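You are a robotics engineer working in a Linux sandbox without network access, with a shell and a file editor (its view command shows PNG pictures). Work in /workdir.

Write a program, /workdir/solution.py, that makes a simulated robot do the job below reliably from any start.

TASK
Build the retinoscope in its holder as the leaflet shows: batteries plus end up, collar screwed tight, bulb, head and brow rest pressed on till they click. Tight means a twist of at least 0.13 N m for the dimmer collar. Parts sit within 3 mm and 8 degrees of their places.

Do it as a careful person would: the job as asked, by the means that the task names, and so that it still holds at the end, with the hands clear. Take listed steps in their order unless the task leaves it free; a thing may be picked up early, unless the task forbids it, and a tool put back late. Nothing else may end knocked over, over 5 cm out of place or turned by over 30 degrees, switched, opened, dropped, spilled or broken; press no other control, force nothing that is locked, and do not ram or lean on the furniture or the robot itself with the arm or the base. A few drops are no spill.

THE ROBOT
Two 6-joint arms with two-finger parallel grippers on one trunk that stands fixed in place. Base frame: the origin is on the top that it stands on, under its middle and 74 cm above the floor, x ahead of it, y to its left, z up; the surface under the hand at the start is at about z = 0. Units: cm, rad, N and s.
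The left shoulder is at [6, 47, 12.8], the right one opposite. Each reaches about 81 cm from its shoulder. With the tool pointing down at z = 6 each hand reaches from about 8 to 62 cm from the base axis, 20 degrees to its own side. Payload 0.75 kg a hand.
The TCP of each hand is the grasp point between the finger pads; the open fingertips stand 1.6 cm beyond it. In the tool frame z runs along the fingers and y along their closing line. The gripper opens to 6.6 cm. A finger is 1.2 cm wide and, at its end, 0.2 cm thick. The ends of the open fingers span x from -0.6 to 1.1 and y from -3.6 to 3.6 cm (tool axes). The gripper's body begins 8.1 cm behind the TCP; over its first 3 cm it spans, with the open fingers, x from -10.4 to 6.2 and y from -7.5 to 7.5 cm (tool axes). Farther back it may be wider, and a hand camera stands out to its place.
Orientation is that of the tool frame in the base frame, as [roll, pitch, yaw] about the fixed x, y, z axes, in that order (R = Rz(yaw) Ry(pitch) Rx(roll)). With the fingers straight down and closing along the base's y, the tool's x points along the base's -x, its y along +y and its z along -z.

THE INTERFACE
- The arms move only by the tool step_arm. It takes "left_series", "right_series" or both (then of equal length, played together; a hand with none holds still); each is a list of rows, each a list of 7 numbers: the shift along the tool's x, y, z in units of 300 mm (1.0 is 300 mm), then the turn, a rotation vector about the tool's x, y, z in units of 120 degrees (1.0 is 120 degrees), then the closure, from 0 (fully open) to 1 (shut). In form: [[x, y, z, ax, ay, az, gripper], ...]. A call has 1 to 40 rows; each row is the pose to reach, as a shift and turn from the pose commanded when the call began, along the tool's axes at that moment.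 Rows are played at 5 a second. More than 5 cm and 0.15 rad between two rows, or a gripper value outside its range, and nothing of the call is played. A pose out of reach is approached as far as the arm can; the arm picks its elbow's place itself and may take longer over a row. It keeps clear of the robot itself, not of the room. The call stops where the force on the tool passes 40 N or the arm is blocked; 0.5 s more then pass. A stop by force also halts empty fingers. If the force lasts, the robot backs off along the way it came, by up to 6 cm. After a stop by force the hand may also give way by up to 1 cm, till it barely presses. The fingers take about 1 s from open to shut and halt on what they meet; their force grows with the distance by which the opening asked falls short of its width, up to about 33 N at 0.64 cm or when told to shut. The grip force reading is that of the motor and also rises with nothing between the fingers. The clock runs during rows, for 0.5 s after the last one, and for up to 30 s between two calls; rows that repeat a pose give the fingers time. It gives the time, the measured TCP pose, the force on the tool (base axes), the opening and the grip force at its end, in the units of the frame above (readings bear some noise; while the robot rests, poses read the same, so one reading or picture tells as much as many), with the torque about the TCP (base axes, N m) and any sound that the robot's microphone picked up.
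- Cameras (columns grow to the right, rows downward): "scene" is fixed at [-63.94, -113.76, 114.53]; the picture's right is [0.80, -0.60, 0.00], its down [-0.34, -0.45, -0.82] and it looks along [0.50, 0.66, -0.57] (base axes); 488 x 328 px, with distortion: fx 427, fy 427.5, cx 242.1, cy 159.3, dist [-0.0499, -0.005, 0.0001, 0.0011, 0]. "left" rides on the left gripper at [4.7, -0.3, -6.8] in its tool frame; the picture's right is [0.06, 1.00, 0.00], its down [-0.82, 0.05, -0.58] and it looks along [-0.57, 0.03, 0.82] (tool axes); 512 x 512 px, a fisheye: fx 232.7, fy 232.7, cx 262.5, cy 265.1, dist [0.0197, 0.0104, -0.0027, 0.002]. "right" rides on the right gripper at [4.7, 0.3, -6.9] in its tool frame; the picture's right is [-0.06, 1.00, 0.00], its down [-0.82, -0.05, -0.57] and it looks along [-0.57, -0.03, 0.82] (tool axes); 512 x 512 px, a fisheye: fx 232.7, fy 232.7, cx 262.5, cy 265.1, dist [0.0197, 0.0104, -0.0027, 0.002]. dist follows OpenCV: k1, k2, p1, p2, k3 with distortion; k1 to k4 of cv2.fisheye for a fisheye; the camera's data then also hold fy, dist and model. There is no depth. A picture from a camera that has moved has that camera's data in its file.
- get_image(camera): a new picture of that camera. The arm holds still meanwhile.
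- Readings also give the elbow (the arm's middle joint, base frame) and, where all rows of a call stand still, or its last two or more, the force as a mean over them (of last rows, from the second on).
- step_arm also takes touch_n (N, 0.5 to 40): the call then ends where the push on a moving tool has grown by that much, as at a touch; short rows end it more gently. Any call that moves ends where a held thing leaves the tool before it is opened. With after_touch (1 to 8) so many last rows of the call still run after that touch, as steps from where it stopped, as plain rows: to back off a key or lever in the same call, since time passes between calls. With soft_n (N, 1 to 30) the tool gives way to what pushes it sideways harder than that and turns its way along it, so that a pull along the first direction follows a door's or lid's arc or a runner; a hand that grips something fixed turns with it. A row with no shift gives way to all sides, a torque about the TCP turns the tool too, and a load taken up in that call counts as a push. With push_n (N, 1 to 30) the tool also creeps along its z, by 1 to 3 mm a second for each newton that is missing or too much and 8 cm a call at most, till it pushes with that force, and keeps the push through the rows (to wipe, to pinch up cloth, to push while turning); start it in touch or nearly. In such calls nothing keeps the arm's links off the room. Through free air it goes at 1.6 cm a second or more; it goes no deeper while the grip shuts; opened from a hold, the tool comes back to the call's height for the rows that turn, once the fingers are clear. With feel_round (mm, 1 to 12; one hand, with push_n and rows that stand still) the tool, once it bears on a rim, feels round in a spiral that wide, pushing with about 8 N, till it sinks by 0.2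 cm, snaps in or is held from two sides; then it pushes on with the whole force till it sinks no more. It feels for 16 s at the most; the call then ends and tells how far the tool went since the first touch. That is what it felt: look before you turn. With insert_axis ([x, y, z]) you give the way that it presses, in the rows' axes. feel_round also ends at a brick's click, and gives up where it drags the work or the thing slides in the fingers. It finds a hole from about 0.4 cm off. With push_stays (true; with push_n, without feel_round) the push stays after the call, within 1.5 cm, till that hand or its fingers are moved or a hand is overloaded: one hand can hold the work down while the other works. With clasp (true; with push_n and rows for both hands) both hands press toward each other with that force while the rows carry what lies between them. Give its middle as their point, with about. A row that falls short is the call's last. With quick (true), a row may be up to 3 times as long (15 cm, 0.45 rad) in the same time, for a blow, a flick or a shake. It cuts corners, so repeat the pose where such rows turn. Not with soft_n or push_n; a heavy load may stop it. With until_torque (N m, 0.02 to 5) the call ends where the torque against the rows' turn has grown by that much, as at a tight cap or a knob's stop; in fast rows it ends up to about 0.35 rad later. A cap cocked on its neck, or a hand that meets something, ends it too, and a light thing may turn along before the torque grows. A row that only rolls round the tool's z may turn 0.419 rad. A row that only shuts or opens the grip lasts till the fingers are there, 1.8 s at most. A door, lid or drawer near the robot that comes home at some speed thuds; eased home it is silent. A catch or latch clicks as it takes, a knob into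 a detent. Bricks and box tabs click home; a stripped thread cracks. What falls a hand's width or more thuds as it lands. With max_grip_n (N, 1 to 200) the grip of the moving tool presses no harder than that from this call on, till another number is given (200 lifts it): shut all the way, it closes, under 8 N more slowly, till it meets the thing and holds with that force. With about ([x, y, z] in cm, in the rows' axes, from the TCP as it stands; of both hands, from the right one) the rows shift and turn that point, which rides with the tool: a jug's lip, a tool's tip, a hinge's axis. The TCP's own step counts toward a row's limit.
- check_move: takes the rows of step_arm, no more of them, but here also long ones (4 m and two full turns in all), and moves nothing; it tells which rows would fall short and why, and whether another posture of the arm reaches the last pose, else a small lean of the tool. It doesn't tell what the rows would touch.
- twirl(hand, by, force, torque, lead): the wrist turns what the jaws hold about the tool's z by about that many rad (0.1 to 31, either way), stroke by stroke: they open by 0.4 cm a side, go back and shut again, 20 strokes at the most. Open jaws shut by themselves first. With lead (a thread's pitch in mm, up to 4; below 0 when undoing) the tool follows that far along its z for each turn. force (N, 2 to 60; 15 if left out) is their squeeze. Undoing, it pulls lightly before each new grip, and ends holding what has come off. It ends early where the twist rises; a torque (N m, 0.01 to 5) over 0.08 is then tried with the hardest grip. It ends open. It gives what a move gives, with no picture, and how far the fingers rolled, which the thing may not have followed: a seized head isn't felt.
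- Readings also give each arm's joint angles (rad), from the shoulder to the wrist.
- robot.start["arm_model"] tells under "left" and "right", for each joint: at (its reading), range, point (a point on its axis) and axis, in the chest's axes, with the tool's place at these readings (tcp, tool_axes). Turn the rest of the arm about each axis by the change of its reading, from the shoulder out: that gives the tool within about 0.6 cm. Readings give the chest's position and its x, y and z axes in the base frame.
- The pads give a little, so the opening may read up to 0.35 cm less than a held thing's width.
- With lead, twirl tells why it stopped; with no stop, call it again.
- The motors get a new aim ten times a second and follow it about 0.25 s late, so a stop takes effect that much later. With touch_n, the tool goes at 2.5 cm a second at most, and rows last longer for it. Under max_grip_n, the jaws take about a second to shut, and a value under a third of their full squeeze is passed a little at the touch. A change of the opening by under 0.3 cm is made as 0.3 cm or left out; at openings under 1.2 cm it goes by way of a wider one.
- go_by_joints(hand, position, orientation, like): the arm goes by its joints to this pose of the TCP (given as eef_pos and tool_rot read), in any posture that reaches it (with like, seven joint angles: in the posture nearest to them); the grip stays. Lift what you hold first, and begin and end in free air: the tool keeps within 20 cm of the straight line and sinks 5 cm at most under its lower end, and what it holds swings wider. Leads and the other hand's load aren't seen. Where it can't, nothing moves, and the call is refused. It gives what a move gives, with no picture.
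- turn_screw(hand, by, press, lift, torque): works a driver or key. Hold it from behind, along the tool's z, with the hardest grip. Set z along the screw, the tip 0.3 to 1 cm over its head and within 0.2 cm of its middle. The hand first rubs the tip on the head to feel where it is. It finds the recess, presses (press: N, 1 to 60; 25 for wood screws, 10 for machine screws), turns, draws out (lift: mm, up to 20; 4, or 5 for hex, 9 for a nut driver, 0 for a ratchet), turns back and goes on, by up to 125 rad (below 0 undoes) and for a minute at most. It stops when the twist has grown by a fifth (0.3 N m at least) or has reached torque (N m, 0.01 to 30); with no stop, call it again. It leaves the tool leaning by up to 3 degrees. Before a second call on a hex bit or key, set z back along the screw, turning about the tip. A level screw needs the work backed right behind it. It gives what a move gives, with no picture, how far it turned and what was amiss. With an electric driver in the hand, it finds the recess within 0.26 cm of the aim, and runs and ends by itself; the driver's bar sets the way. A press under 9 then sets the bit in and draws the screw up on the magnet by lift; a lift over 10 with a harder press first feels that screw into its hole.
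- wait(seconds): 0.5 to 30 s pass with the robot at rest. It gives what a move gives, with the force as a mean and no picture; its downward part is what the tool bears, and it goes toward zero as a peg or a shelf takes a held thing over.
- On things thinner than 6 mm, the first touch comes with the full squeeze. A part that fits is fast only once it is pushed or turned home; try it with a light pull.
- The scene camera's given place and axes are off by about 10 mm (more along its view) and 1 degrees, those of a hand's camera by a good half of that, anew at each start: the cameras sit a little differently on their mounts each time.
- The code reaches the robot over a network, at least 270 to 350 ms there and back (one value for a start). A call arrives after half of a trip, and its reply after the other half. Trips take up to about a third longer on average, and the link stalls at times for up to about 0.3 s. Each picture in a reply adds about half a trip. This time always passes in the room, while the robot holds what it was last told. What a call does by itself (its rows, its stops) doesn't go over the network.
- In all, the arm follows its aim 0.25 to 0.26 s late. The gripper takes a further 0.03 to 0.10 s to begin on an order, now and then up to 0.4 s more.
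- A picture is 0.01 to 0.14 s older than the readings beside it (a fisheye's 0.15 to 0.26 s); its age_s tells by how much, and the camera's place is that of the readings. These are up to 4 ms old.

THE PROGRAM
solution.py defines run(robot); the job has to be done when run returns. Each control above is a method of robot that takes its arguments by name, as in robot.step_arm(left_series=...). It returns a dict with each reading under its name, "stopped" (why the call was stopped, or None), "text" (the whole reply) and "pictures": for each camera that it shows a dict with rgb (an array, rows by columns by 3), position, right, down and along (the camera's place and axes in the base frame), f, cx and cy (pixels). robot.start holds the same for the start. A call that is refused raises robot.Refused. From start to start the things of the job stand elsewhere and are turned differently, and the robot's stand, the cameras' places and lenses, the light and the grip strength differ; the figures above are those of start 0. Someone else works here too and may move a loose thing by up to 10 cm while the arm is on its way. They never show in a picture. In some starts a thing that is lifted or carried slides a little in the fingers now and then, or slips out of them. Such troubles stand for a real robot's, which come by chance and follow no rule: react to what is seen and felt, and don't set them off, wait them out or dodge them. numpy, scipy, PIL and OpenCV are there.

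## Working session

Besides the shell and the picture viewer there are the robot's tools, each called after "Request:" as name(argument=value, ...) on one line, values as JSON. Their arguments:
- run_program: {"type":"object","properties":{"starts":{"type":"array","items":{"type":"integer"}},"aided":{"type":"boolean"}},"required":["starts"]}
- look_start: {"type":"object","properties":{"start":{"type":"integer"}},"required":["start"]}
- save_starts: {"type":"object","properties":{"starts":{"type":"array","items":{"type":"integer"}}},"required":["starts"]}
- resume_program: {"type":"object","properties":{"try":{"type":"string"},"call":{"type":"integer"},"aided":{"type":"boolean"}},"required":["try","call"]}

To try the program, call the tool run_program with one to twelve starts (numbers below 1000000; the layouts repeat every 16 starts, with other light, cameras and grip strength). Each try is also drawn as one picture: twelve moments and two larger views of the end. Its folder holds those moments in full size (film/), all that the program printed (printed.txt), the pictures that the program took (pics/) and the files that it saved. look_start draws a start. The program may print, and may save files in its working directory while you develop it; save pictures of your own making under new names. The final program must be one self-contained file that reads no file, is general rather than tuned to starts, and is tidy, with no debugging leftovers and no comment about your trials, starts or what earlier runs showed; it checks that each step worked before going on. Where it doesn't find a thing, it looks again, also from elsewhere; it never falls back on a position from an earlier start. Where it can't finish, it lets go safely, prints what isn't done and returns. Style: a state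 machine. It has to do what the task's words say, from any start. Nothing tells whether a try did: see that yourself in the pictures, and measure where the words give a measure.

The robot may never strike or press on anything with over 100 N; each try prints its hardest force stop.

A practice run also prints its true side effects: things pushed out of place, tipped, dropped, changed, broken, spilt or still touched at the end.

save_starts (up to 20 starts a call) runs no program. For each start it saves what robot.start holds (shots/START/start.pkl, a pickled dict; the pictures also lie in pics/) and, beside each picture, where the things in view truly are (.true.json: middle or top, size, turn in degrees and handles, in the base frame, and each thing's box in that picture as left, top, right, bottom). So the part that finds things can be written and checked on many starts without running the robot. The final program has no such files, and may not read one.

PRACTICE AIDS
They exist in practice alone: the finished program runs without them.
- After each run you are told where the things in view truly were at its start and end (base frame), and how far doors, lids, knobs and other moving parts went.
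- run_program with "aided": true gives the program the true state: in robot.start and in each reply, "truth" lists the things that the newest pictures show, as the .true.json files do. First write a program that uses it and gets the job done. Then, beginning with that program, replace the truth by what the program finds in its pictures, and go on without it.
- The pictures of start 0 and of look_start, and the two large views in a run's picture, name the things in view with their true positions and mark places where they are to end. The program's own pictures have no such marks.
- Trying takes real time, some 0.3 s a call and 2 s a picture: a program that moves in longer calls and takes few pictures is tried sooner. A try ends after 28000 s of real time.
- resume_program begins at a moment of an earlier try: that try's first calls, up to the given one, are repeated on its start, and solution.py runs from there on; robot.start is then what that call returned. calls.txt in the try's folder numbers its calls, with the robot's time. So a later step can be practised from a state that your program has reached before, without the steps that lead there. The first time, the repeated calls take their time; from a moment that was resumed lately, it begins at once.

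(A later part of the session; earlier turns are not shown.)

```bash
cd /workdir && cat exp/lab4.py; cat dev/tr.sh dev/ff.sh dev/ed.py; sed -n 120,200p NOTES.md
```

```text
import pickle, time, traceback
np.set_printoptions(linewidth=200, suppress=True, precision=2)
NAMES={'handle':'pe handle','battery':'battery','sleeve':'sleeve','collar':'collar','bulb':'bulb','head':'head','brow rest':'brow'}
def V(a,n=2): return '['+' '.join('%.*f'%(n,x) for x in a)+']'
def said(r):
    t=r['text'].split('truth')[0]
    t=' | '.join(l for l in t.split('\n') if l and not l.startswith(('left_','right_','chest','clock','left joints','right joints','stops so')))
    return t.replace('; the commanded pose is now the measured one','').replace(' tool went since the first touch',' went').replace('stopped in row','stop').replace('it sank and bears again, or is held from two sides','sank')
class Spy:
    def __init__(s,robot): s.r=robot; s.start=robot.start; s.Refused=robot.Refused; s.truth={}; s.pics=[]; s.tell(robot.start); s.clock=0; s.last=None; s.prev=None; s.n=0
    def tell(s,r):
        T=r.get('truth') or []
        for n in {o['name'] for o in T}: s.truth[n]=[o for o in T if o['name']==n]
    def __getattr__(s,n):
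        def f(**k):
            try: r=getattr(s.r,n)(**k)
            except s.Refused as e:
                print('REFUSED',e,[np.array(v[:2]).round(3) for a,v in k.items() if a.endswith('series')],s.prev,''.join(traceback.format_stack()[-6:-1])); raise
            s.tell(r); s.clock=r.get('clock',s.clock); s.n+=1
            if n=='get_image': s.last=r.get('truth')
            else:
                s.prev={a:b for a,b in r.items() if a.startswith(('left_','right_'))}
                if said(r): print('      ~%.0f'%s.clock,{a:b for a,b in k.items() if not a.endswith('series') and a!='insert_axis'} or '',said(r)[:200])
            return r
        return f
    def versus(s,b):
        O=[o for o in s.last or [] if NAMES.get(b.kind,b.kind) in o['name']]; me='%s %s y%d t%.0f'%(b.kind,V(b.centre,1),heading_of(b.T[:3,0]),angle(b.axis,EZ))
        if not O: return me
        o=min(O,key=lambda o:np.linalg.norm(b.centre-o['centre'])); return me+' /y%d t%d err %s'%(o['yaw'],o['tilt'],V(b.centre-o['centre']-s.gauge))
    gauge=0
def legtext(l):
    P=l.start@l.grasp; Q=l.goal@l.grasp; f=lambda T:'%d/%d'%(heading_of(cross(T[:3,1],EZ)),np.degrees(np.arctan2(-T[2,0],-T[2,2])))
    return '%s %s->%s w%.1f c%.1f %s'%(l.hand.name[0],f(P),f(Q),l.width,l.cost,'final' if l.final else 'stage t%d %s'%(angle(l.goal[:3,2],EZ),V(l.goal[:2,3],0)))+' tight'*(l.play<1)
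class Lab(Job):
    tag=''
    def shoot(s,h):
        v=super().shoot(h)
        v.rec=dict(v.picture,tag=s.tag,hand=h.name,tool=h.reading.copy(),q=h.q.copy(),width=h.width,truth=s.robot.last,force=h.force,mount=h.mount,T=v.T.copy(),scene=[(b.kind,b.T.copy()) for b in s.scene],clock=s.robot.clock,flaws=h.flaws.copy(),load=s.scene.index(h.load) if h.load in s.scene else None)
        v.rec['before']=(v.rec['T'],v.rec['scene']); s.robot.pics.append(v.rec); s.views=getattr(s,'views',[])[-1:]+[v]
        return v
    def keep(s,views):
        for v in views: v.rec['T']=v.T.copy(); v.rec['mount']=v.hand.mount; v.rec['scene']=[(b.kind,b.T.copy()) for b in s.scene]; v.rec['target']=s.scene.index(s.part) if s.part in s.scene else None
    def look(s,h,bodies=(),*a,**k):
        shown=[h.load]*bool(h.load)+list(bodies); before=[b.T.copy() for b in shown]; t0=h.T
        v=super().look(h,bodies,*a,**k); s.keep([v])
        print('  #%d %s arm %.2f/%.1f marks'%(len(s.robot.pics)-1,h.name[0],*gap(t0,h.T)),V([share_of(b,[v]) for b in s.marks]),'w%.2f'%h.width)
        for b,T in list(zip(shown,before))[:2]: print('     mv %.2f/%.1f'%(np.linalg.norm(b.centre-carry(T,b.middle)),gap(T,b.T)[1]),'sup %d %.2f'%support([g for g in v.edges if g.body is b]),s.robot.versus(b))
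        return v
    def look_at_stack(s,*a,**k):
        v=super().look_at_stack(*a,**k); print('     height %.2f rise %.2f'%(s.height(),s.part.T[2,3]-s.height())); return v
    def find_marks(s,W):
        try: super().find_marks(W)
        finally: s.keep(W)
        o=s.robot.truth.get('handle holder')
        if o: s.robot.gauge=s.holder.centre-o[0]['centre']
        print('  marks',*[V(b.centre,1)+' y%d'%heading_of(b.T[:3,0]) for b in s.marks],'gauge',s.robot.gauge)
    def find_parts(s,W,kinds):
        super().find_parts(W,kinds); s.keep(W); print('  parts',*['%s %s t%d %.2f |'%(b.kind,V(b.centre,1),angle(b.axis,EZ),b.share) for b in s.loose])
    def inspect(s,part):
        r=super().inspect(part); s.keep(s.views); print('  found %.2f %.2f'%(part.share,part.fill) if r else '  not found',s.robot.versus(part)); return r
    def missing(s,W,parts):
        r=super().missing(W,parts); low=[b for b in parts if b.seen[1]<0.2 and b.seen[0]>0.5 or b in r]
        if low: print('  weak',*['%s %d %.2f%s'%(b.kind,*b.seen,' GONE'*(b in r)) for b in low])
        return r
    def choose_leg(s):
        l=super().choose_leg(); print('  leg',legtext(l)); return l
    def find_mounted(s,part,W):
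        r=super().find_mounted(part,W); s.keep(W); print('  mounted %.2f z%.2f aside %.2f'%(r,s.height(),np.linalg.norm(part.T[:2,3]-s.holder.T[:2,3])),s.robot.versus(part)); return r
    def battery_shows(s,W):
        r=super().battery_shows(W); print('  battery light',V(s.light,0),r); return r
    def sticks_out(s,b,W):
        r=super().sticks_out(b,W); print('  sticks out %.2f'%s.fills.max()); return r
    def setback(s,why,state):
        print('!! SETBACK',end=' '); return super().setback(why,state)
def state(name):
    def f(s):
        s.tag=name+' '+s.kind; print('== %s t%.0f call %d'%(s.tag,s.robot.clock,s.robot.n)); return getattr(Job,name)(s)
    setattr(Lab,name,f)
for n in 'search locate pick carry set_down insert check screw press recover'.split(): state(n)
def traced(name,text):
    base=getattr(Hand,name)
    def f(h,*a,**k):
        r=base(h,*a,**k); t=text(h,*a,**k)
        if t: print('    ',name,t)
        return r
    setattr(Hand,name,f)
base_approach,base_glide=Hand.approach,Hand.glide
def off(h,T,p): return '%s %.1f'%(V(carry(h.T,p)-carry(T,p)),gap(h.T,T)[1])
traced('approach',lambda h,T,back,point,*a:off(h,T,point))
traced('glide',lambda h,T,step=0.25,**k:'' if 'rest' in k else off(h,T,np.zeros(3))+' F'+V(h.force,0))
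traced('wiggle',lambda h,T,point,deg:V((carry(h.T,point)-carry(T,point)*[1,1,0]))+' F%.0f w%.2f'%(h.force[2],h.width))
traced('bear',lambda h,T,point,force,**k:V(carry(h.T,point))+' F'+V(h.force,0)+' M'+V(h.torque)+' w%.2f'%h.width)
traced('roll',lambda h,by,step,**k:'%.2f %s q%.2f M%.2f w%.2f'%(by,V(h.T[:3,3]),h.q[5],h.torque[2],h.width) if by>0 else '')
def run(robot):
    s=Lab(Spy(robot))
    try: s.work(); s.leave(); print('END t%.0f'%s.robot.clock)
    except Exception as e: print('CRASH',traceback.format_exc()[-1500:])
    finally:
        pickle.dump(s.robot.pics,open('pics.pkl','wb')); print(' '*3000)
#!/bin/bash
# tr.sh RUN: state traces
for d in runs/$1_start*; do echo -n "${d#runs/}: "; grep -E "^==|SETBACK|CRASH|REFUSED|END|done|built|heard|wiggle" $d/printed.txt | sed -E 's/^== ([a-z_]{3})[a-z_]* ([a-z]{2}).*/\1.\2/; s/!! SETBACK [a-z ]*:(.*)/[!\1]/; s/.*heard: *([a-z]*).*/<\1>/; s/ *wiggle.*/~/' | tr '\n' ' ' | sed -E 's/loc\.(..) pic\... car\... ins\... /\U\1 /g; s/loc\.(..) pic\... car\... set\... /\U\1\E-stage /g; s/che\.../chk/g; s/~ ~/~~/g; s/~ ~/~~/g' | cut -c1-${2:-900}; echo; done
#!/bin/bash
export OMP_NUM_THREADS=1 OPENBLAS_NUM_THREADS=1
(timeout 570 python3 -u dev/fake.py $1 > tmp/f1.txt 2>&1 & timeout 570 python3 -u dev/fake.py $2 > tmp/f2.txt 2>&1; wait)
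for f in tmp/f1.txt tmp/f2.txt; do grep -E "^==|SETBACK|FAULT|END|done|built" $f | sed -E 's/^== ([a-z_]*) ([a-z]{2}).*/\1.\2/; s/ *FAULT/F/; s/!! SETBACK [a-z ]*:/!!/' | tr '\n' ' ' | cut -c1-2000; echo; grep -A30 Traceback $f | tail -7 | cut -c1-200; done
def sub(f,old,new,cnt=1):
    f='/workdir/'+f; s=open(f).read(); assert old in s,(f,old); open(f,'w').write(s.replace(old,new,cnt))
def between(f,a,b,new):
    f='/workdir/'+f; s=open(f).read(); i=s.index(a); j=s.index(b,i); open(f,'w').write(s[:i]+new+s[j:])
```

```bash
cd /workdir && bash dev/tr.sh 027 1500; grep -n "" runs/027_start0/printed.txt | sed -n 1,150p | cut -c1-170
```

```text
027_start0: sea.ha HA ~~~~~~~~~~~~~~~~ chk [! not seen on the instrument] sea.ha loc.ha pic.ha [! no way to take it] rec.ha sea.ha loc.ha pic.ha [! no way to take it] rec.ha sea.ha loc.ha pic.ha [! no way to take it] rec.ha sea.ha loc.ha pic.ha [! no way to take it] rec.ha sea.ha loc.ha pic.ha [! no way to take it] rec.ha sea.ha loc.ha pic.ha [! no way to take it] rec.ha sea.ha loc.ha pic.ha car.ha [! no way to take it] rec.ha sea.ha HA ~~~~~~~~~~~~~~~~~ chk [! not seen on the instrument] sea.ha HA ~ chk BA ~ chk BA ~ chk CO chk scr.co BU ~ <snap> chk SL ~ chk HE-stage HE ~ chk pre.he <snap> chk BR-stage BR ~ chk pre.br <snap> chk The retinoscope is built. END t2471 

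027_start14: sea.ha loc.ha [! another part has been moved] sea.ha HA ~ chk BA ~ chk BA ~ chk CO ~ chk scr.co BU <snap> chk SL ~ chk HE ~ chk pre.he <snap> chk BR chk pre.br <snap> chk The retinoscope is built. END t1242 

027_start2: sea.ha HA ~~ chk BA chk BA ~~ chk CO ~ chk scr.co BU <snap> <pop> chk SL ~ chk HE-stage HE chk pre.he <snap> chk BR-stage BR ~~~~ chk pre.br <snap> chk The retinoscope is built. END t1321 

027_start3: sea.ha HA ~~ chk BA ~ chk BA chk CO ~ chk scr.co BU-stage BU ~ <snap> chk SL ~ chk HE chk pre.he <snap> chk BR ~~~~~~~~ chk pre.br <snap> chk The retinoscope is built. END t1199 

027_start5: sea.ha HA ~ chk BA ~ chk BA ~ chk CO chk scr.co BU chk pre.bu <snap> chk SL ~ chk HE chk pre.he <snap> chk BR chk pre.br <snap> chk The retinoscope is built. END t1189 

027_start6: sea.ha loc.ha pic.ha car.ha [! the right hand did not get to its place] rec.ha sea.ha loc.ha [! not where it was] sea.ha loc.ha [! not where it was] sea.ha loc.ha [! not where it was] sea.ha loc.ha [! not where it was] sea.ha loc.ha [! not where it was] sea.ha [! not seen on the table] sea.ha loc.ha [! not where it was] sea.ha loc.ha [! not where it was] sea.ha [! not seen on the table] sea.ha [! not seen on the table] sea.ha [! not seen on the table] sea.ha loc.ha [! not where it was] sea.ha [! not seen on the table] Not done: handle, battery, battery, collar, bulb, sleeve, head, brow rest END t1046 

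1:== search handle t0 call 0
2:  marks [14.6 -14.3 1.4] y-89 [18.7 5.7 1.7] y9 gauge [ 0.28  0.35 -0.02]
3:  parts sleeve [2.2 -12.6 1.4] t90 0.38 | battery [20.2 -15.2 3.3] t0 0.38 | battery [14.5 -14.3 3.3] t1 0.37 | head [10.0 -12.7 2.1] t92 0.51 | collar [20.1 -23.5 2.3]
4:== locate handle t48 call 23
5:  #8 r arm 0.18/0.4 marks [0.42 0.32] w6.61
6:  #9 r arm 0.14/0.4 marks [0.51 0.45] w6.61
7:  found 0.37 0.25 handle [23.7 0.4 2.7] y-106 t90 /y-25 t88 err [-0.03 0.14 -0.02]
8:== pick handle t75 call 27
9:  leg l 73/-49->-110/40 w3.2 c1.6 final
10:  #10 l arm 0.33/0.7 marks [0.50 0.43] w4.51
11:     mv 0.27/1.7 sup 28 0.30 handle [23.5 0.3 2.7] y69 t90 /y-25 t88 err [-0.26 0.01 -0.02]
12:     approach [0.01 -0.02 0.07] 0.2
13:     glide [0.06 -0.10 0.15] 0.3 F[-4 5 3]
14:== carry handle t107 call 40
15:  #11 l arm 0.02/0.1 marks [0.54 0.52] w3.08
16:     mv 0.10/1.1 sup 51 0.45 handle [23.6 0.4 6.5] y-90 t89 /y-25 t88 err [0.01 0.06 -0.05]
17:  #12 l arm 0.04/0.1 marks [0.57 0.39] w3.08
18:     mv 0.07/1.4 sup 53 0.46 handle [18.4 5.7 11.0] y69 t1 /y84 t2 err [0.02 0.11 -0.13]
19:     height 5.65 rise 0.00
20:== insert handle t116 call 43
21:     approach [0.03 -0.01 0.05] 0.3
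22:     glide [0.05 -0.19 0.54] 1.0 F[2 -1 10]
23:     wiggle [-0.02 0.28 3.22] F-0 w3.08
24:     wiggle [-0.21 0.04 3.19] F2 w3.08
25:     wiggle [-0.32 -0.10 3.11] F4 w3.08
26:     wiggle [-0.00 -0.03 3.18] F4 w3.08
27:     wiggle [0.16 0.01 3.16] F4 w3.08
28:     wiggle [-0.09 -0.01 3.15] F1 w3.08
29:     wiggle [0.21 -0.02 3.20] F5 w3.08
30:     wiggle [-0.02 0.04 3.14] F5 w3.08
31:  #13 l arm 0.13/0.1 marks [0.57 0.34] w3.08
32:     mv 0.46/3.2 sup 34 0.34 handle [18.8 5.8 8.5] y69 t3 /y84 t6 err [-0.02 0.10 -0.17]
33:     height 3.12 rise 0.00
34:  #14 l arm 0.07/0.2 marks [0.56 0.32] w3.08
35:     mv 0.08/0.8 sup 39 0.33 handle [18.7 6.0 10.4] y68 t5 /y84 t6 err [0.00 0.16 -0.15]
36:     height 5.05 rise 0.00
37:     approach [-0.03 0.06 0.13] 0.2
38:     glide [-0.07 -0.31 0.43] 0.8 F[-1 5 10]
39:     wiggle [-0.08 0.02 3.06] F5 w3.08
40:     wiggle [0.01 -0.04 3.06] F6 w3.08
41:     wiggle [-0.00 -0.00 3.07] F4 w3.08
42:     wiggle [-0.05 -0.04 3.07] F7 w3.08
43:     wiggle [0.13 -0.05 3.02] F4 w3.08
44:     wiggle [-0.20 0.00 3.06] F6 w3.08
45:     wiggle [0.13 0.05 3.06] F5 w3.08
46:     wiggle [-0.02 0.02 3.01] F6 w3.08
47:  #15 l arm 0.05/0.1 marks [0.53 0.39] w3.08
48:     mv 1.04/11.8 sup 36 0.39 handle [18.9 6.2 7.8] y69 t12 /y85 t13 err [0.06 0.37 -0.95]
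49:     height 2.54 rise 0.00
50:== check handle t219 call 85
51:  #16 l arm 0.21/0.4 marks [0.48 0.39] w6.58
52:  #17 l arm 0.11/0.1 marks [0.45 0.31] w6.58
53:  mounted 0.11 z3.67 aside 0.23 handle [18.7 5.5 9.1] y69 t2 /y-79 t115 err [1.47 5.45 5.39]
54:!! SETBACK handle: not seen on the instrument
55:== search handle t233 call 90
56:  #18 l arm 0.09/0.1 marks [0.57 0.38] w6.58
57:  #19 l arm 0.11/0.2 marks [0.53 0.43] w6.58
58:  #20 l arm 0.05/0.2 marks [0.51 0.44] w6.58
59:  #21 r arm 0.09/0.1 marks [0.59 0.38] w6.61
60:  #22 r arm 0.03/0.1 marks [0.55 0.30] w6.61
61:  #23 r arm 0.09/0.2 marks [0.56 0.29] w6.61
62:  #24 r arm 0.06/0.3 marks [0.49 0.00] w6.61
63:  #25 r arm 0.01/0.1 marks [0.50 0.21] w6.61
64:  parts sleeve [2.2 -12.6 1.4] t89 0.39 | battery [14.5 -14.3 3.3] t0 0.38 | battery [20.1 -15.3 3.3] t0 0.39 | head [10.0 -12.7 2.1] t92 0.49 | bulb [18.7 -18.9 1.4] 
65:== locate handle t278 call 107
66:  #26 r arm 0.08/0.1 marks [0.40 0.37] w6.61
67:  #27 r arm 0.06/0.2 marks [0.56 0.42] w6.61
68:  found 0.20 0.35 handle [17.6 -0.2 3.7] y-72 t112 /y-79 t115 err [0.40 -0.20 0.01]
69:== pick handle t313 call 111
70:!! SETBACK handle: no way to take it
71:== recover handle t313 call 111
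72:== search handle t321 call 113
73:  #28 l arm 0.08/0.0 marks [0.66 0.42] w6.58
74:  #29 l arm 0.13/0.1 marks [0.48 0.51] w6.58
75:  #30 l arm 0.08/0.1 marks [0.55 0.33] w6.58
76:  #31 r arm 0.08/0.2 marks [0.55 0.41] w6.61
77:  #32 r arm 0.05/0.0 marks [0.44 0.32] w6.61
78:  #33 r arm 0.13/0.2 marks [0.46 0.00] w6.61
79:  parts sleeve [2.2 -12.6 1.4] t90 0.36 | battery [14.5 -14.3 3.3] t0 0.40 | battery [20.1 -15.3 3.3] t0 0.52 | head [9.9 -12.7 2.1] t92 0.42 | handle [17.2 0.0 3.6] t
80:== locate handle t368 call 128
81:  #34 r arm 0.09/0.1 marks [0.56 0.44] w6.61
82:  #35 r arm 0.05/0.0 marks [0.40 0.39] w6.61
83:  found 0.31 0.32 handle [17.0 0.3 3.3] y-152 t109 /y-79 t115 err [-0.19 0.21 -0.40]
84:== pick handle t400 call 132
85:!! SETBACK handle: no way to take it
86:== recover handle t400 call 132
87:== search handle t408 call 134
88:  #36 l arm 0.10/0.1 marks [0.46 0.46] w6.58
89:  #37 l arm 0.07/0.2 marks [0.61 0.44] w6.58
90:  #38 l arm 0.05/0.1 marks [0.55 0.52] w6.58
91:  #39 r arm 0.04/0.1 marks [0.47 0.40] w6.61
92:  #40 r arm 0.09/0.1 marks [0.51 0.47] w6.61
93:  #41 r arm 0.10/0.1 marks [0.48 0.39] w6.61
94:  #42 r arm 0.07/0.1 marks [0.47 0.40] w6.61
95:  #43 r arm 0.08/0.2 marks [0.54 0.00] w6.61
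96:  parts sleeve [2.1 -12.6 1.4] t90 0.39 | battery [14.6 -14.3 3.3] t0 0.44 | battery [20.2 -15.3 3.3] t0 0.48 | head [9.9 -12.7 2.1] t92 0.48 | bulb [18.6 -18.9 1.5] t
97:== locate handle t449 call 152
98:  #44 r arm 0.05/0.0 marks [0.41 0.36] w6.61
99:  #45 r arm 0.11/0.2 marks [0.58 0.38] w6.61
100:  found 0.32 0.35 handle [16.9 0.2 3.3] y29 t110 /y-79 t115 err [-0.23 0.19 -0.36]
101:== pick handle t481 call 156
102:!! SETBACK handle: no way to take it
103:== recover handle t481 call 156
104:== search handle t489 call 158
105:  #46 l arm 0.07/0.1 marks [0.51 0.46] w6.58
106:  #47 l arm 0.12/0.1 marks [0.51 0.44] w6.58
107:  #48 l arm 0.05/0.1 marks [0.50 0.39] w6.58
108:  #49 r arm 0.08/0.1 marks [0.51 0.42] w6.61
109:  #50 r arm 0.05/0.1 marks [0.56 0.43] w6.61
110:  #51 r arm 0.08/0.1 marks [0.45 0.44] w6.61
111:  #52 r arm 0.08/0.1 marks [0.41 0.36] w6.61
112:  #53 r arm 0.07/0.1 marks [0.53 0.33] w6.61
113:  parts sleeve [2.1 -12.6 1.4] t90 0.37 | battery [20.1 -15.3 3.3] t0 0.49 | battery [14.5 -14.3 3.3] t0 0.43 | head [9.9 -12.7 2.1] t92 0.50 | bulb [18.8 -18.9 1.4] 
114:== locate handle t534 call 176
115:  #54 r arm 0.07/0.1 marks [0.43 0.38] w6.61
116:  #55 r arm 0.10/0.3 marks [0.58 0.43] w6.61
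117:  found 0.31 0.40 handle [17.2 0.0 3.7] y100 t114 /y-79 t115 err [0.05 -0.04 0.01]
118:== pick handle t568 call 180
119:!! SETBACK handle: no way to take it
120:== recover handle t568 call 180
121:== search handle t576 call 182
122:  #56 l arm 0.07/0.2 marks [0.65 0.44] w6.58
123:  #57 l arm 0.06/0.0 marks [0.52 0.52] w6.58
124:  #58 l arm 0.05/0.2 marks [0.53 0.41] w6.58
125:  #59 r arm 0.09/0.2 marks [0.53 0.48] w6.61
126:  #60 r arm 0.14/0.2 marks [0.58 0.41] w6.61
127:  #61 r arm 0.03/0.1 marks [0.47 0.00] w6.61
128:  #62 r arm 0.04/0.1 marks [0.51 0.29] w6.61
129:  parts sleeve [2.2 -12.6 1.4] t90 0.41 | battery [14.5 -14.4 3.3] t1 0.39 | head [10.0 -12.7 2.1] t91 0.46 | collar [20.1 -23.5 2.4] t5 0.34 | bulb [18.7 -18.9 1.4] 
130:== locate handle t613 call 198
131:  #63 r arm 0.05/0.1 marks [0.39 0.38] w6.61
132:  #64 r arm 0.11/0.2 marks [0.56 0.42] w6.61
133:  found 0.37 0.35 handle [17.1 0.1 3.5] y-74 t115 /y-79 t115 err [-0.08 0.08 -0.14]
134:== pick handle t645 call 202
135:!! SETBACK handle: no way to take it
136:== recover handle t645 call 202
137:== search handle t652 call 204
138:  #65 l arm 0.09/0.1 marks [0.52 0.58] w6.58
139:  #66 l arm 0.04/0.1 marks [0.61 0.46] w6.58
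140:  #67 r arm 0.04/0.0 marks [0.52 0.42] w6.61
141:  #68 r arm 0.14/0.2 marks [0.55 0.45] w6.61
142:  #69 r arm 0.11/0.1 marks [0.59 0.46] w6.61
143:  #70 r arm 0.03/0.2 marks [0.51 0.33] w6.61
144:  #71 r arm 0.09/0.1 marks [0.55 0.27] w6.61
145:  parts sleeve [2.2 -12.6 1.4] t89 0.41 | battery [20.1 -15.3 3.3] t0 0.41 | battery [14.6 -14.3 3.2] t178 0.41 | head [9.9 -12.7 2.1] t91 0.48 | bulb [18.7 -18.9 1.4
146:== locate handle t691 call 220
147:  #72 r arm 0.06/0.1 marks [0.40 0.37] w6.61
148:  #73 r arm 0.10/0.2 marks [0.55 0.43] w6.61
149:  found 0.32 0.38 handle [17.0 0.1 3.7] y101 t114 /y-79 t115 err [-0.21 0.06 0.00]
150:== pick handle t722 call 224
```

```bash
cd /workdir && grep -n "" runs/027_start0/printed.txt | sed -n 160,300p | grep -v "#[0-9]* [lr] arm" | cut -c1-150
```

```text
162:  parts sleeve [2.1 -12.6 1.4] t90 0.38 | battery [14.6 -14.3 3.3] t1 0.42 | battery [20.2 -15.3 3.3] t0 0.40 | head [10.0 -12.7 2.1] t91 0.47 | h
163:== locate handle t793 call 244
166:  found 0.20 0.32 handle [17.8 -0.3 3.6] y23 t103 /y-79 t115 err [0.61 -0.37 -0.08]
167:== pick handle t815 call 248
168:  leg r -96/-33->9/70 w3.2 c4.6 stage t0 [28 -3]
170:     mv 0.22/0.2 sup 18 0.21 handle [17.9 -0.1 3.6] y23 t103 /y-79 t115 err [0.69 -0.17 -0.08]
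171:     approach [-0.09 -0.09 -0.01] 0.4
172:     glide [-0.05 -0.04 -0.14] 0.1 F[-2 -7 3]
173:== carry handle t859 call 266
175:     mv 0.09/12.8 sup 36 0.34 handle [17.6 -0.3 7.4] y42 t115 /y-64 t115 err [0.02 -0.05 -0.07]
176:!! SETBACK handle: no way to take it
177:== recover handle t859 call 267
178:== search handle t871 call 272
186:  parts sleeve [2.2 -12.6 1.4] t90 0.34 | battery [14.6 -14.3 3.3] t0 0.39 | battery [20.1 -15.3 3.3] t0 0.51 | head [10.0 -12.7 2.1] t92 0.49 | h
187:== locate handle t920 call 289
190:  found 0.26 0.17 handle [5.6 -0.7 2.0] y-133 t85 /y40 t86 err [-1.09 -0.37 -0.11]
191:== pick handle t953 call 293
192:  leg r -68/-24->140/60 w3.2 c2.5 final
194:     mv 0.11/1.8 sup 15 0.20 handle [5.6 -0.6 2.0] y-135 t85 /y42 t86 err [-1.06 -0.27 -0.11]
195:     approach [-0.01 -0.02 0.11] 0.3
196:     glide [0.13 0.16 0.04] 0.8 F[-0 -3 3]
197:== carry handle t987 call 306
199:     mv 0.16/0.6 sup 25 0.25 handle [6.9 -0.6 5.6] y-134 t84 /y99 t57 err [-0.37 0.49 1.34]
201:     mv 2.57/37.6 sup 26 0.25 handle [16.9 7.4 10.9] y126 t38 /y-22 t67 err [0.47 -0.06 -1.57]
202:     height 6.68 rise 0.00
203:  leg r 140/59->20/21 w3.2 c0.3 final
205:     mv 2.63/39.9 sup 24 0.28 handle [20.9 6.6 12.2] y5 t40 /y-150 t29 err [1.07 0.42 0.14]
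206:     height 8.07 rise 0.00
207:  leg r 20/21->-159/-18 w3.2 c0.3 final
208:== insert handle t1017 call 313
209:     approach [0.07 -0.01 0.08] 0.4
210:     glide [-0.09 0.19 0.15] 0.3 F[-1 -3 3]
211:     wiggle [-0.03 -0.21 2.82] F-2 w3.08
212:     wiggle [0.01 0.01 2.83] F-2 w3.08
213:     wiggle [0.09 0.02 2.80] F-3 w3.08
214:     wiggle [-0.08 -0.01 2.85] F-3 w3.08
215:     wiggle [-0.01 0.01 2.78] F-3 w3.08
216:     wiggle [0.02 -0.11 2.84] F-2 w3.08
217:     wiggle [0.00 0.10 2.84] F-3 w3.08
218:     wiggle [0.02 -0.06 2.78] F-4 w3.08
220:     mv 0.24/0.9 sup 38 0.46 handle [18.7 5.5 8.3] y-170 t1 /y32 t5 err [-0.39 0.07 -0.44]
221:     height 2.94 rise 0.00
223:     mv 0.12/0.3 sup 40 0.45 handle [18.8 5.5 10.4] y-171 t1 /y31 t5 err [-0.37 0.05 -0.42]
224:     height 4.96 rise 0.00
225:     approach [-0.00 0.00 0.14] 0.5
226:     glide [-0.05 0.04 0.80] 0.9 F[0 2 3]
227:     wiggle [0.11 -0.19 2.98] F-3 w3.08
228:     wiggle [-0.07 -0.00 2.94] F-3 w3.08
229:     wiggle [-0.01 -0.09 2.95] F-3 w3.08
230:     wiggle [-0.03 0.10 2.95] F-4 w3.08
231:     wiggle [0.00 -0.10 2.98] F-3 w3.08
232:     wiggle [0.02 0.06 2.93] F-2 w3.08
233:     wiggle [0.21 -0.06 2.85] F-2 w3.04
234:     wiggle [0.03 0.11 2.84] F3 w3.04
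236:     mv 2.31/35.9 sup 34 0.33 handle [16.5 4.9 9.2] y-173 t36 /y35 t8 err [-2.04 -0.62 0.51]
237:     height 4.80 rise 0.00
239:     mv 0.11/0.7 sup 34 0.35 handle [16.5 4.9 9.6] y-173 t35 /y35 t8 err [-2.00 -0.60 0.53]
240:     height 5.20 rise 0.00
241:     approach [-0.02 0.01 0.13] 0.1
242:     glide [0.11 -0.01 0.07] 0.4 F[-1 1 3]
243:     wiggle [0.17 -0.35 0.12] F2 w3.04
245:     mv 1.02/18.1 sup 32 0.39 handle [19.5 6.1 5.2] y-150 t18 /y59 t40 err [-1.18 -0.88 -1.33]
246:     height 0.10 rise 0.00
247:== check handle t1172 call 386
250:  mounted 0.08 z2.22 aside 0.23 handle [18.7 5.8 7.6] y-150 t1 /y121 t90 err [-8.27 6.54 6.04]
251:!! SETBACK handle: not seen on the instrument
252:== search handle t1189 call 391
261:  parts sleeve [2.2 -12.6 1.4] t89 0.38 | battery [14.6 -14.3 3.3] t0 0.43 | battery [20.2 -15.3 3.3] t0 0.48 | head [10.0 -12.6 2.1] t91 0.50 | b
262:== locate handle t1244 call 409
265:  found 0.35 0.24 handle [26.8 -0.6 1.4] y-148 t92 /y121 t90 err [-0.14 0.15 -0.16]
266:== pick handle t1267 call 413
267:  leg r 31/46->-50/-44 w3.2 c2.3 final
269:     mv 0.64/1.1 sup 25 0.33 handle [27.5 -0.5 1.4] y-149 t91 /y121 t90 err [0.48 0.27 -0.16]
270:     approach [0.00 0.01 0.04] 0.2
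271:     glide [0.09 0.11 0.01] 0.4 F[-2 -7 4]
272:== carry handle t1305 call 431
274:     mv 0.59/1.3 sup 39 0.41 handle [26.9 -1.0 5.4] y46 t90 /y120 t90 err [0.06 0.04 -0.02]
275:  leg r 29/45->-50/-44 w3.3 c1.4 final
277:     mv 0.09/0.1 sup 36 0.39 handle [18.8 5.6 10.7] y-50 t0 /y72 t0 err [0.02 0.01 -0.03]
278:     height 5.35 rise 0.00
279:== insert handle t1314 call 434
280:     approach [-0.06 -0.02 0.10] 0.2
281:     glide [0.04 0.09 0.23] 0.4 F[1 1 3]
282:     wiggle [0.02 0.09 1.14] F8 w3.15
284:     mv 0.04/0.6 sup 36 0.42 handle [18.7 5.7 6.5] y-50 t0 /y69 t0 err [0.01 0.08 -0.06]
285:     height 1.12 rise 0.00
286:== check handle t1339 call 446
289:  mounted 0.55 z1.15 aside 0.13 handle [18.7 5.6 6.5] y-50 t1 /y69 t0 err [0.07 0.06 -0.03]
290:== locate battery t1356 call 451
293:  found 0.44 0.74 battery [14.6 -14.3 3.3] y1 t0 /y-90 t0 err [0.08 0.01 0.02]
294:== pick battery t1367 call 455
295:  leg r 136/9->54/10 w2.6 c0.1 final
297:     mv 0.01/0.1 sup 22 0.47 battery [14.5 -14.3 3.3] y1 t0 /y-90 t0 err [0.07 0.02 0.02]
298:     approach [-0.05 -0.06 -0.15] 0.4
299:     glide [0.04 0.25 0.09] 0.4 F[1 0 4]
300:== carry battery t1392 call 467
```

```bash
cd /workdir && grep -n "" runs/027_start6/printed.txt | sed -n 1,60p | cut -c1-220; cat dev/tp.py dev/fake.py
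```

```text
1:== search handle t0 call 0
2:  marks [14.0 -14.8 1.4] y-88 [20.8 11.3 1.7] y-102 gauge [-0.6   0.06 -0.02]
3:  parts sleeve [13.9 -8.7 2.3] t0 0.54 | battery [11.1 -14.3 3.3] t1 0.49 | battery [14.1 -20.8 3.3] t179 0.44 | head [20.4 -20.6 4.3] t5 0.57 | collar [20.0 -14.7 2.3] t0 0.39 | handle [29.8 -6.5 1.6] t90 0.43 | bulb 
4:== locate handle t48 call 24
5:  #8 r arm 0.09/0.2 marks [0.69 0.61] w6.60
6:  #9 r arm 0.15/0.2 marks [0.63 0.50] w6.60
7:  found 0.28 0.16 handle [29.9 -7.0 1.6] y-173 t90 /y84 t90 err [0.44 -0.24 0.05]
8:== pick handle t75 call 28
9:  leg r -173/34->-162/-54 w3.2 c2.8 final
10:  #10 r arm 0.15/0.1 marks [0.53 0.47] w4.50
11:     mv 0.44/0.4 sup 50 0.46 handle [29.8 -6.6 1.6] y165 t90 /y84 t90 err [0.27 0.17 0.05]
12:     approach [0.00 0.05 0.14] 0.4
13:     glide [-0.04 -0.04 0.04] 0.1 F[12 13 -4]
14:== carry handle t98 call 40
15:  #11 r arm 0.11/0.1 marks [0.71 0.41] w3.15
16:     mv 0.09/0.5 sup 60 0.41 handle [29.7 -6.6 5.7] y-74 t90 /y88 t90 err [0.19 0.10 -0.04]
17:      ~104  stop 14 (right hand): the held thing left the tool
18:!! SETBACK handle: the right hand did not get to its place
19:== recover handle t104 call 42
20:== search handle t112 call 46
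21:  #12 l arm 0.08/0.2 marks [0.62 0.42] w6.60
22:  #13 l arm 0.13/0.1 marks [0.56 0.53] w6.60
23:  #14 l arm 0.08/0.3 marks [0.55 0.47] w6.60
24:  #15 r arm 0.04/0.1 marks [0.58 0.51] w6.60
25:  #16 r arm 0.13/0.1 marks [0.65 0.52] w6.60
26:  #17 r arm 0.11/0.0 marks [0.58 0.50] w6.60
27:  #18 r arm 0.05/0.2 marks [0.56 0.54] w6.60
28:  #19 r arm 0.07/0.1 marks [0.58 0.59] w6.60
29:  parts sleeve [13.9 -8.8 2.3] t0 0.54 | battery [11.1 -14.3 3.2] t0 0.42 | battery [14.1 -20.8 3.3] t0 0.44 | bulb [5.1 -12.1 1.4] t90 0.51 | brow rest [8.0 -20.4 1.7] t0 0.49 | head [20.3 -20.8 4.2] t0 0.25 | collar
30:== locate handle t160 call 65
31:  #20 l arm 0.27/0.2 marks [0.60 0.32] w6.60
32:  #21 l arm 0.10/0.2 marks [0.00 0.46] w6.60
33:  not found handle [32.5 12.3 1.8] y-172 t91 /y-88 t90 err [-0.01 0.65 0.24]
34:!! SETBACK handle: not where it was
35:== search handle t202 call 70
36:  #22 l arm 0.09/0.1 marks [0.72 0.46] w6.60
37:  #23 l arm 0.08/0.2 marks [0.56 0.39] w6.60
38:  #24 l arm 0.05/0.2 marks [0.51 0.43] w6.60
39:  #25 r arm 0.11/0.1 marks [0.66 0.55] w6.60
40:  #26 r arm 0.04/0.2 marks [0.58 0.58] w6.60
41:  #27 r arm 0.16/0.0 marks [0.63 0.51] w6.60
42:  #28 r arm 0.05/0.1 marks [0.49 0.00] w6.60
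43:  #29 r arm 0.06/0.0 marks [0.42 0.00] w6.60
44:  parts sleeve [13.9 -8.8 2.3] t0 0.50 | battery [11.1 -14.3 3.3] t0 0.43 | battery [14.1 -20.8 3.3] t0 0.46 | head [20.1 -20.6 4.2] t0 0.47 | collar [20.0 -14.7 2.3] t0 0.46 | bulb [5.0 -12.1 1.4] t90 0.54 | brow res
45:== locate handle t248 call 87
46:  #30 l arm 0.07/0.1 marks [0.72 0.37] w6.60
47:  #31 l arm 0.06/0.2 marks [0.00 0.41] w6.60
48:  not found handle [32.6 12.1 1.6] y5 t90 /y-88 t90 err [0.09 0.46 0.02]
49:!! SETBACK handle: not where it was
50:== search handle t277 call 92
51:  #32 l arm 0.07/0.2 marks [0.61 0.50] w6.60
52:  #33 l arm 0.08/0.3 marks [0.56 0.45] w6.60
53:  #34 l arm 0.07/0.3 marks [0.55 0.36] w6.60
54:  #35 r arm 0.06/0.1 marks [0.55 0.51] w6.60
55:  #36 r arm 0.10/0.1 marks [0.63 0.52] w6.60
56:  #37 r arm 0.11/0.1 marks [0.45 0.00] w6.60
57:  #38 r arm 0.06/0.2 marks [0.58 0.00] w6.60
58:  #39 r arm 0.06/0.0 marks [0.59 0.63] w6.60
59:  parts sleeve [13.9 -8.8 2.3] t0 0.54 | battery [11.1 -14.3 3.3] t0 0.50 | battery [14.1 -20.8 3.3] t0 0.45 | head [20.1 -20.6 4.2] t0 0.46 | collar [20.0 -14.7 2.4] t2 0.35 | handle [32.6 12.1 1.4] t90 0.40 | bulb [
60:== locate handle t318 call 109
from cal import *
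exec(source('ef'))
HOME={'handle':(1.2,2.2),'battery':(9.8,2.2),'collar':(11.3,0.7),'bulb':(13.0,1.0),'sleeve':(12.4,3.8),'head':(14.0,2.3),'brow rest':(20.2,0.6)}
def text(l):
    P=l.start@l.grasp; Q=l.goal@l.grasp; f=lambda T:'%4d/%3d'%(heading_of(cross(T[:3,1],EZ)),np.degrees(np.arctan2(-T[2,0],-T[2,2])))
    return '%s %s->%s w%.1f c%.1f'%(l.hand.name[0],f(P),f(Q),l.width,l.cost)+' tight'*(l.play<1)
def layout(n): return [Body(k,T) for k,T in pickle.load(open('tmp/lay%d.pkl'%n,'rb'))]
if __name__=='__main__':
 kinds=[a for a in sys.argv[1:] if not a.isdigit()]
 for n in [int(a)%16 for a in sys.argv[1:] if a.isdigit()]:
    H=list(hands_for(f'start{n}').values()); B=layout(n); holder=B[1]; fixed=[Body('mast',pose()),Body('leaflet',pose())]
    for kind in ('handle','battery','battery','collar','bulb','sleeve','head','brow rest'):
        part=[b for b in B if b.kind==kind and not hasattr(b,'done')][0]; z,entry=HOME[kind]; t=time.time(); goal=holder.T@pose([0,0,z])
        if not kinds or kind in kinds:
          l=plan(H,part,twins(kind,goal),entry,fixed+[b for b in B if b is not part])
          if kinds or l is None or not l.final or l.cost>5: print(' '.join(('%d %s t%d %.0fs '%(n,kind,angle(part.axis,EZ),time.time()-t)+('NONE' if l is None else text(l)+('' if l.final else '  THEN t%d '%angle(l.goal[:3,2],EZ)+(text(l.then) if l.then else 'stuck')))).split()),flush=True)
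        part.T=goal if kind!='battery' else shifted(goal,[0,0,-4]); part.done=1
"""fake.py N [fault=kind@state..]: crude offline stand-in robot, to catch crashes in the state machine"""
from common import *
import copy
exec(source('abcdefg')+open('/workdir/exp/lab4.py').read())
mid=SPANS.mean(2); mid[PAINT['table']]=0; mid[PAINT['room']]=[0.3,0.1,-0.1]; mid[PAINT['chrome'],0]=-0.4
RGB=np.exp(np.c_[mid[:,1],0*mid[:,0],mid[:,2]]); RGB=np.clip(RGB/RGB.mean(1,keepdims=True)*162*np.exp(mid[:,:1])-12,0,255)
class Fake:
    class Refused(Exception): pass
    def __init__(s,n,faults):
        s.start=pickle.load(open('/workdir/shots/%d/start.pkl'%n,'rb')); s.state={k:v for k,v in s.start.items() if k.startswith(('left','right'))}
        s.B=[Body(k,T) for k,T in pickle.load(open('/workdir/tmp/lay%d.pkl'%n,'rb'))]; s.holder=s.B[1]; s.faults=faults; s.clock=0; s.inside=[]; s.strokes=0; s.rng=np.random.default_rng(n)
        s.H={h:Hand(s,h) for h in('left','right')}
        for h in s.H.values(): h.T=h.reading; h.push=0
    def fault(s,name,b):
        k=name+':'+b.kind.split()[0]
        if k in s.faults: s.faults.remove(k); print('      FAULT',k); return True
    def truth(s):
        N=dict(NAMES,holder='handle holder',board='board'); return [dict(name=N[b.kind],centre=b.centre.round(2).tolist(),yaw=heading_of(b.T[:3,0]),tilt=angle(b.axis,EZ)) for b in s.B]
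    def fall(s,b,away=0):
        if not away and np.linalg.norm(b.T[:2,3]-s.holder.T[:2,3])<0.5 and b.axis[2]>0.9:
            z=SEATS[b.kind][0]
            if b.kind=='battery': z=6.7 if any(x.kind=='battery' for x in s.inside) else 1.7; s.inside.append(b)
            if b.kind in CLICKS and not getattr(b,'snapped',0): z+=0.15
            if s.fault('jam',b): z=SEATS[b.kind][1]-0.1; b in s.inside and s.inside.remove(b)
            b.T=pose([*s.holder.T[:2,3],z],swing(b.axis,EZ)@b.T[:3,:3]); return
        if away:
            R=about(EZ,s.rng.uniform(0,360))@attitudes(b.kind)[1]; b.T=resting(b.kind,R,28+s.rng.uniform(-2,2),s.rng.uniform(-14,-4)); return
        b.T=shifted(b.T,-clearance(b.kind,b.T,s.B[:2])*EZ)
    def step_arm(s,**k):
        name='left' if 'left_series' in k else 'right'; h=s.H[name]; rows=np.array(k[name+'_series']); assert 1<=len(rows)<=40 and np.isfinite(rows).all()
        P=[pose()]+[pose(r[:3]*30,turn(r[3:6]*np.radians(120))) for r in rows]; stopped=heard=None; mz=0
        for A,B in zip(P,P[1:]):
            d,a=gap(A,B); roll=abs(rows[:,:5]).max()<1e-9
            if d>5 or np.radians(a)>(0.419 if roll else 0.15): raise s.Refused('row too long %.1f %.1f'%(d,a))
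        T=h.T@P[-1]; s.clock+=0.8+len(rows)/5; load=h.load; top=s.job.part if s.job.tag.startswith('press') else load
        if 'until_torque' in k:
            s.strokes+=1
            if s.strokes>2: stopped='torque'; T=h.T
        elif roll and s.strokes>2 and h.load: mz=0.3
        stack=top and np.linalg.norm(T[:2,3]-s.holder.T[:2,3])<4 and 'push_home' in [f.name for f in traceback.extract_stack()]
        if stack:
            h.push+=1; T=h.T; b=[b for b in s.B if b.kind==top.kind][0]
            if h.push*4>(20 if top.kind=='bulb' else 28) and not getattr(b,'snapped',0) and 'bear' in [f.name for f in traceback.extract_stack()]:
                heard='snap'; b.snapped=1; b.T=pose([*s.holder.T[:2,3],SEATS[b.kind][0]],b.T[:3,:3])
                if load: h.hold=inv(T)@b.T
        else: h.push=0
        if load and s.job.tag.startswith('insert') and not stack:
            z=(T@h.hold)[2,3]-0.8*('push_n' in k); home,rim,_=SEATS[load.kind]
            if z<rim and not hasattr(load,'block'): load.block=40 if s.fault('block',load) else 2
            load.block=getattr(load,'block',0)-('push_n' in k) if hasattr(load,'block') else 2
            T=shifted(T,(max(z,rim if load.block>0 else home+0.15*(load.kind in CLICKS))-(T@h.hold)[2,3])*EZ)
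        h.T=T; want=(1-rows[-1,6])*OPEN
        if load:
            load.T=T@h.hold
            if want>h.width+0.2: h.load=None; h.width=want; s.job.tag.startswith(('screw','press')) or s.fall(load)
            elif s.job.tag.startswith('carry') and len(rows)>4:
                if s.fault('drop',load): h.load=None; h.width=0; s.fall(load,1)
                elif s.fault('slide',load): h.hold=shifted(turned(h.hold,about(EY,14),[0.33,0,0.8]),0.3*EZ); load.T=T@h.hold
        else:
            h.width=want
            for b in s.B[2:]:
                X=carry(inv(T)@b.T,np.vstack([so.skin(0.2) for so in b.solids])) if want<0.1 and np.linalg.norm(b.centre-T[:3,3])<7 and b not in s.inside else np.zeros((0,3))
                X=X[(abs(X[:,0]-0.33)<0.55+0.25*(1.6-X[:,2]))&(X[:,2]<1.55)&(X[:,2]>-1)&(abs(X[:,1])<3.2)]
                if len(X) and np.ptp(X[:,1])-0.12>h.width:
                    h.width=np.ptp(X[:,1])-0.12; h.load=b; h.hold=inv(T)@b.T
            if h.load and s.job.tag.startswith(('screw','press')): h.load=Body(h.load.kind,h.load.T)
            for b in s.B[2:]:
                if b.T[2,3]<6 and np.linalg.norm(b.centre-T[:3,3])<16 and b is not h.load and s.fault('move',b):
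                    c=b.centre; b.T=shifted(turned(b.T,about(EZ,70),c),[28-c[0],-18-c[1],0]); s.fall(b)
        q=np.zeros(7); q[[0,1,3,4,5,6]]=h.solve(T)*h.signs
        s.state.update({name+'_'+a:b for a,b in dict(eef_pos=T[:3,3],tool_rot=Rotation.from_matrix(T[:3,:3]).as_euler('xyz'),gripper_width=h.width,ft_torque=[0,0,mz],contact_force=[0,0,min(4*h.push,38)*0.99*(stack and 'bear' in [f.name for f in traceback.extract_stack()] or 0)]).items()}); s.state[name+'_joint angles']=q
        return dict(s.state,stopped=stopped,heard=heard,text=str(stopped or heard or ''),clock=s.clock)
    def get_image(s,camera):
        h=s.H[camera]; C=h.T@h.nominal; p=dict(s.start['pictures'][camera],position=C[:3,3],right=C[:3,0],down=C[:3,1],along=C[:3,2]); v=View(p)
        B=[b for b in s.B if b not in s.inside]+[f for g in s.H.values() for f in fingers_at(g.T,g.width)]
        if len(s.inside)==2: B.append(Body('top',pose(s.holder.T[:3,3]*[1,1,0]),[Solid(disc(1.25,12.006,12.02),'white')]))
        _,paint,_=v.cast(v.rays(np.mgrid[:512,:512].T*1.).reshape(-1,3),B)
        p['rgb']=np.clip(cv2.GaussianBlur(RGB[paint].reshape(512,512,3)**2.2,(0,0),0.8)**(1/2.2)+s.rng.normal(0,1.5,(512,512,3)),0,255).astype(np.uint8)
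        return dict(pictures={camera:p},truth=s.truth(),text='')
r=Fake(int(sys.argv[1])%16,sys.argv[2:]); r.job=job=Lab(Spy(r)); job.robot.pics=type('L',(list,),{'append':lambda s,x:list.append(s,0)})()
job.work(); job.leave(); print('END',r.faults)
```

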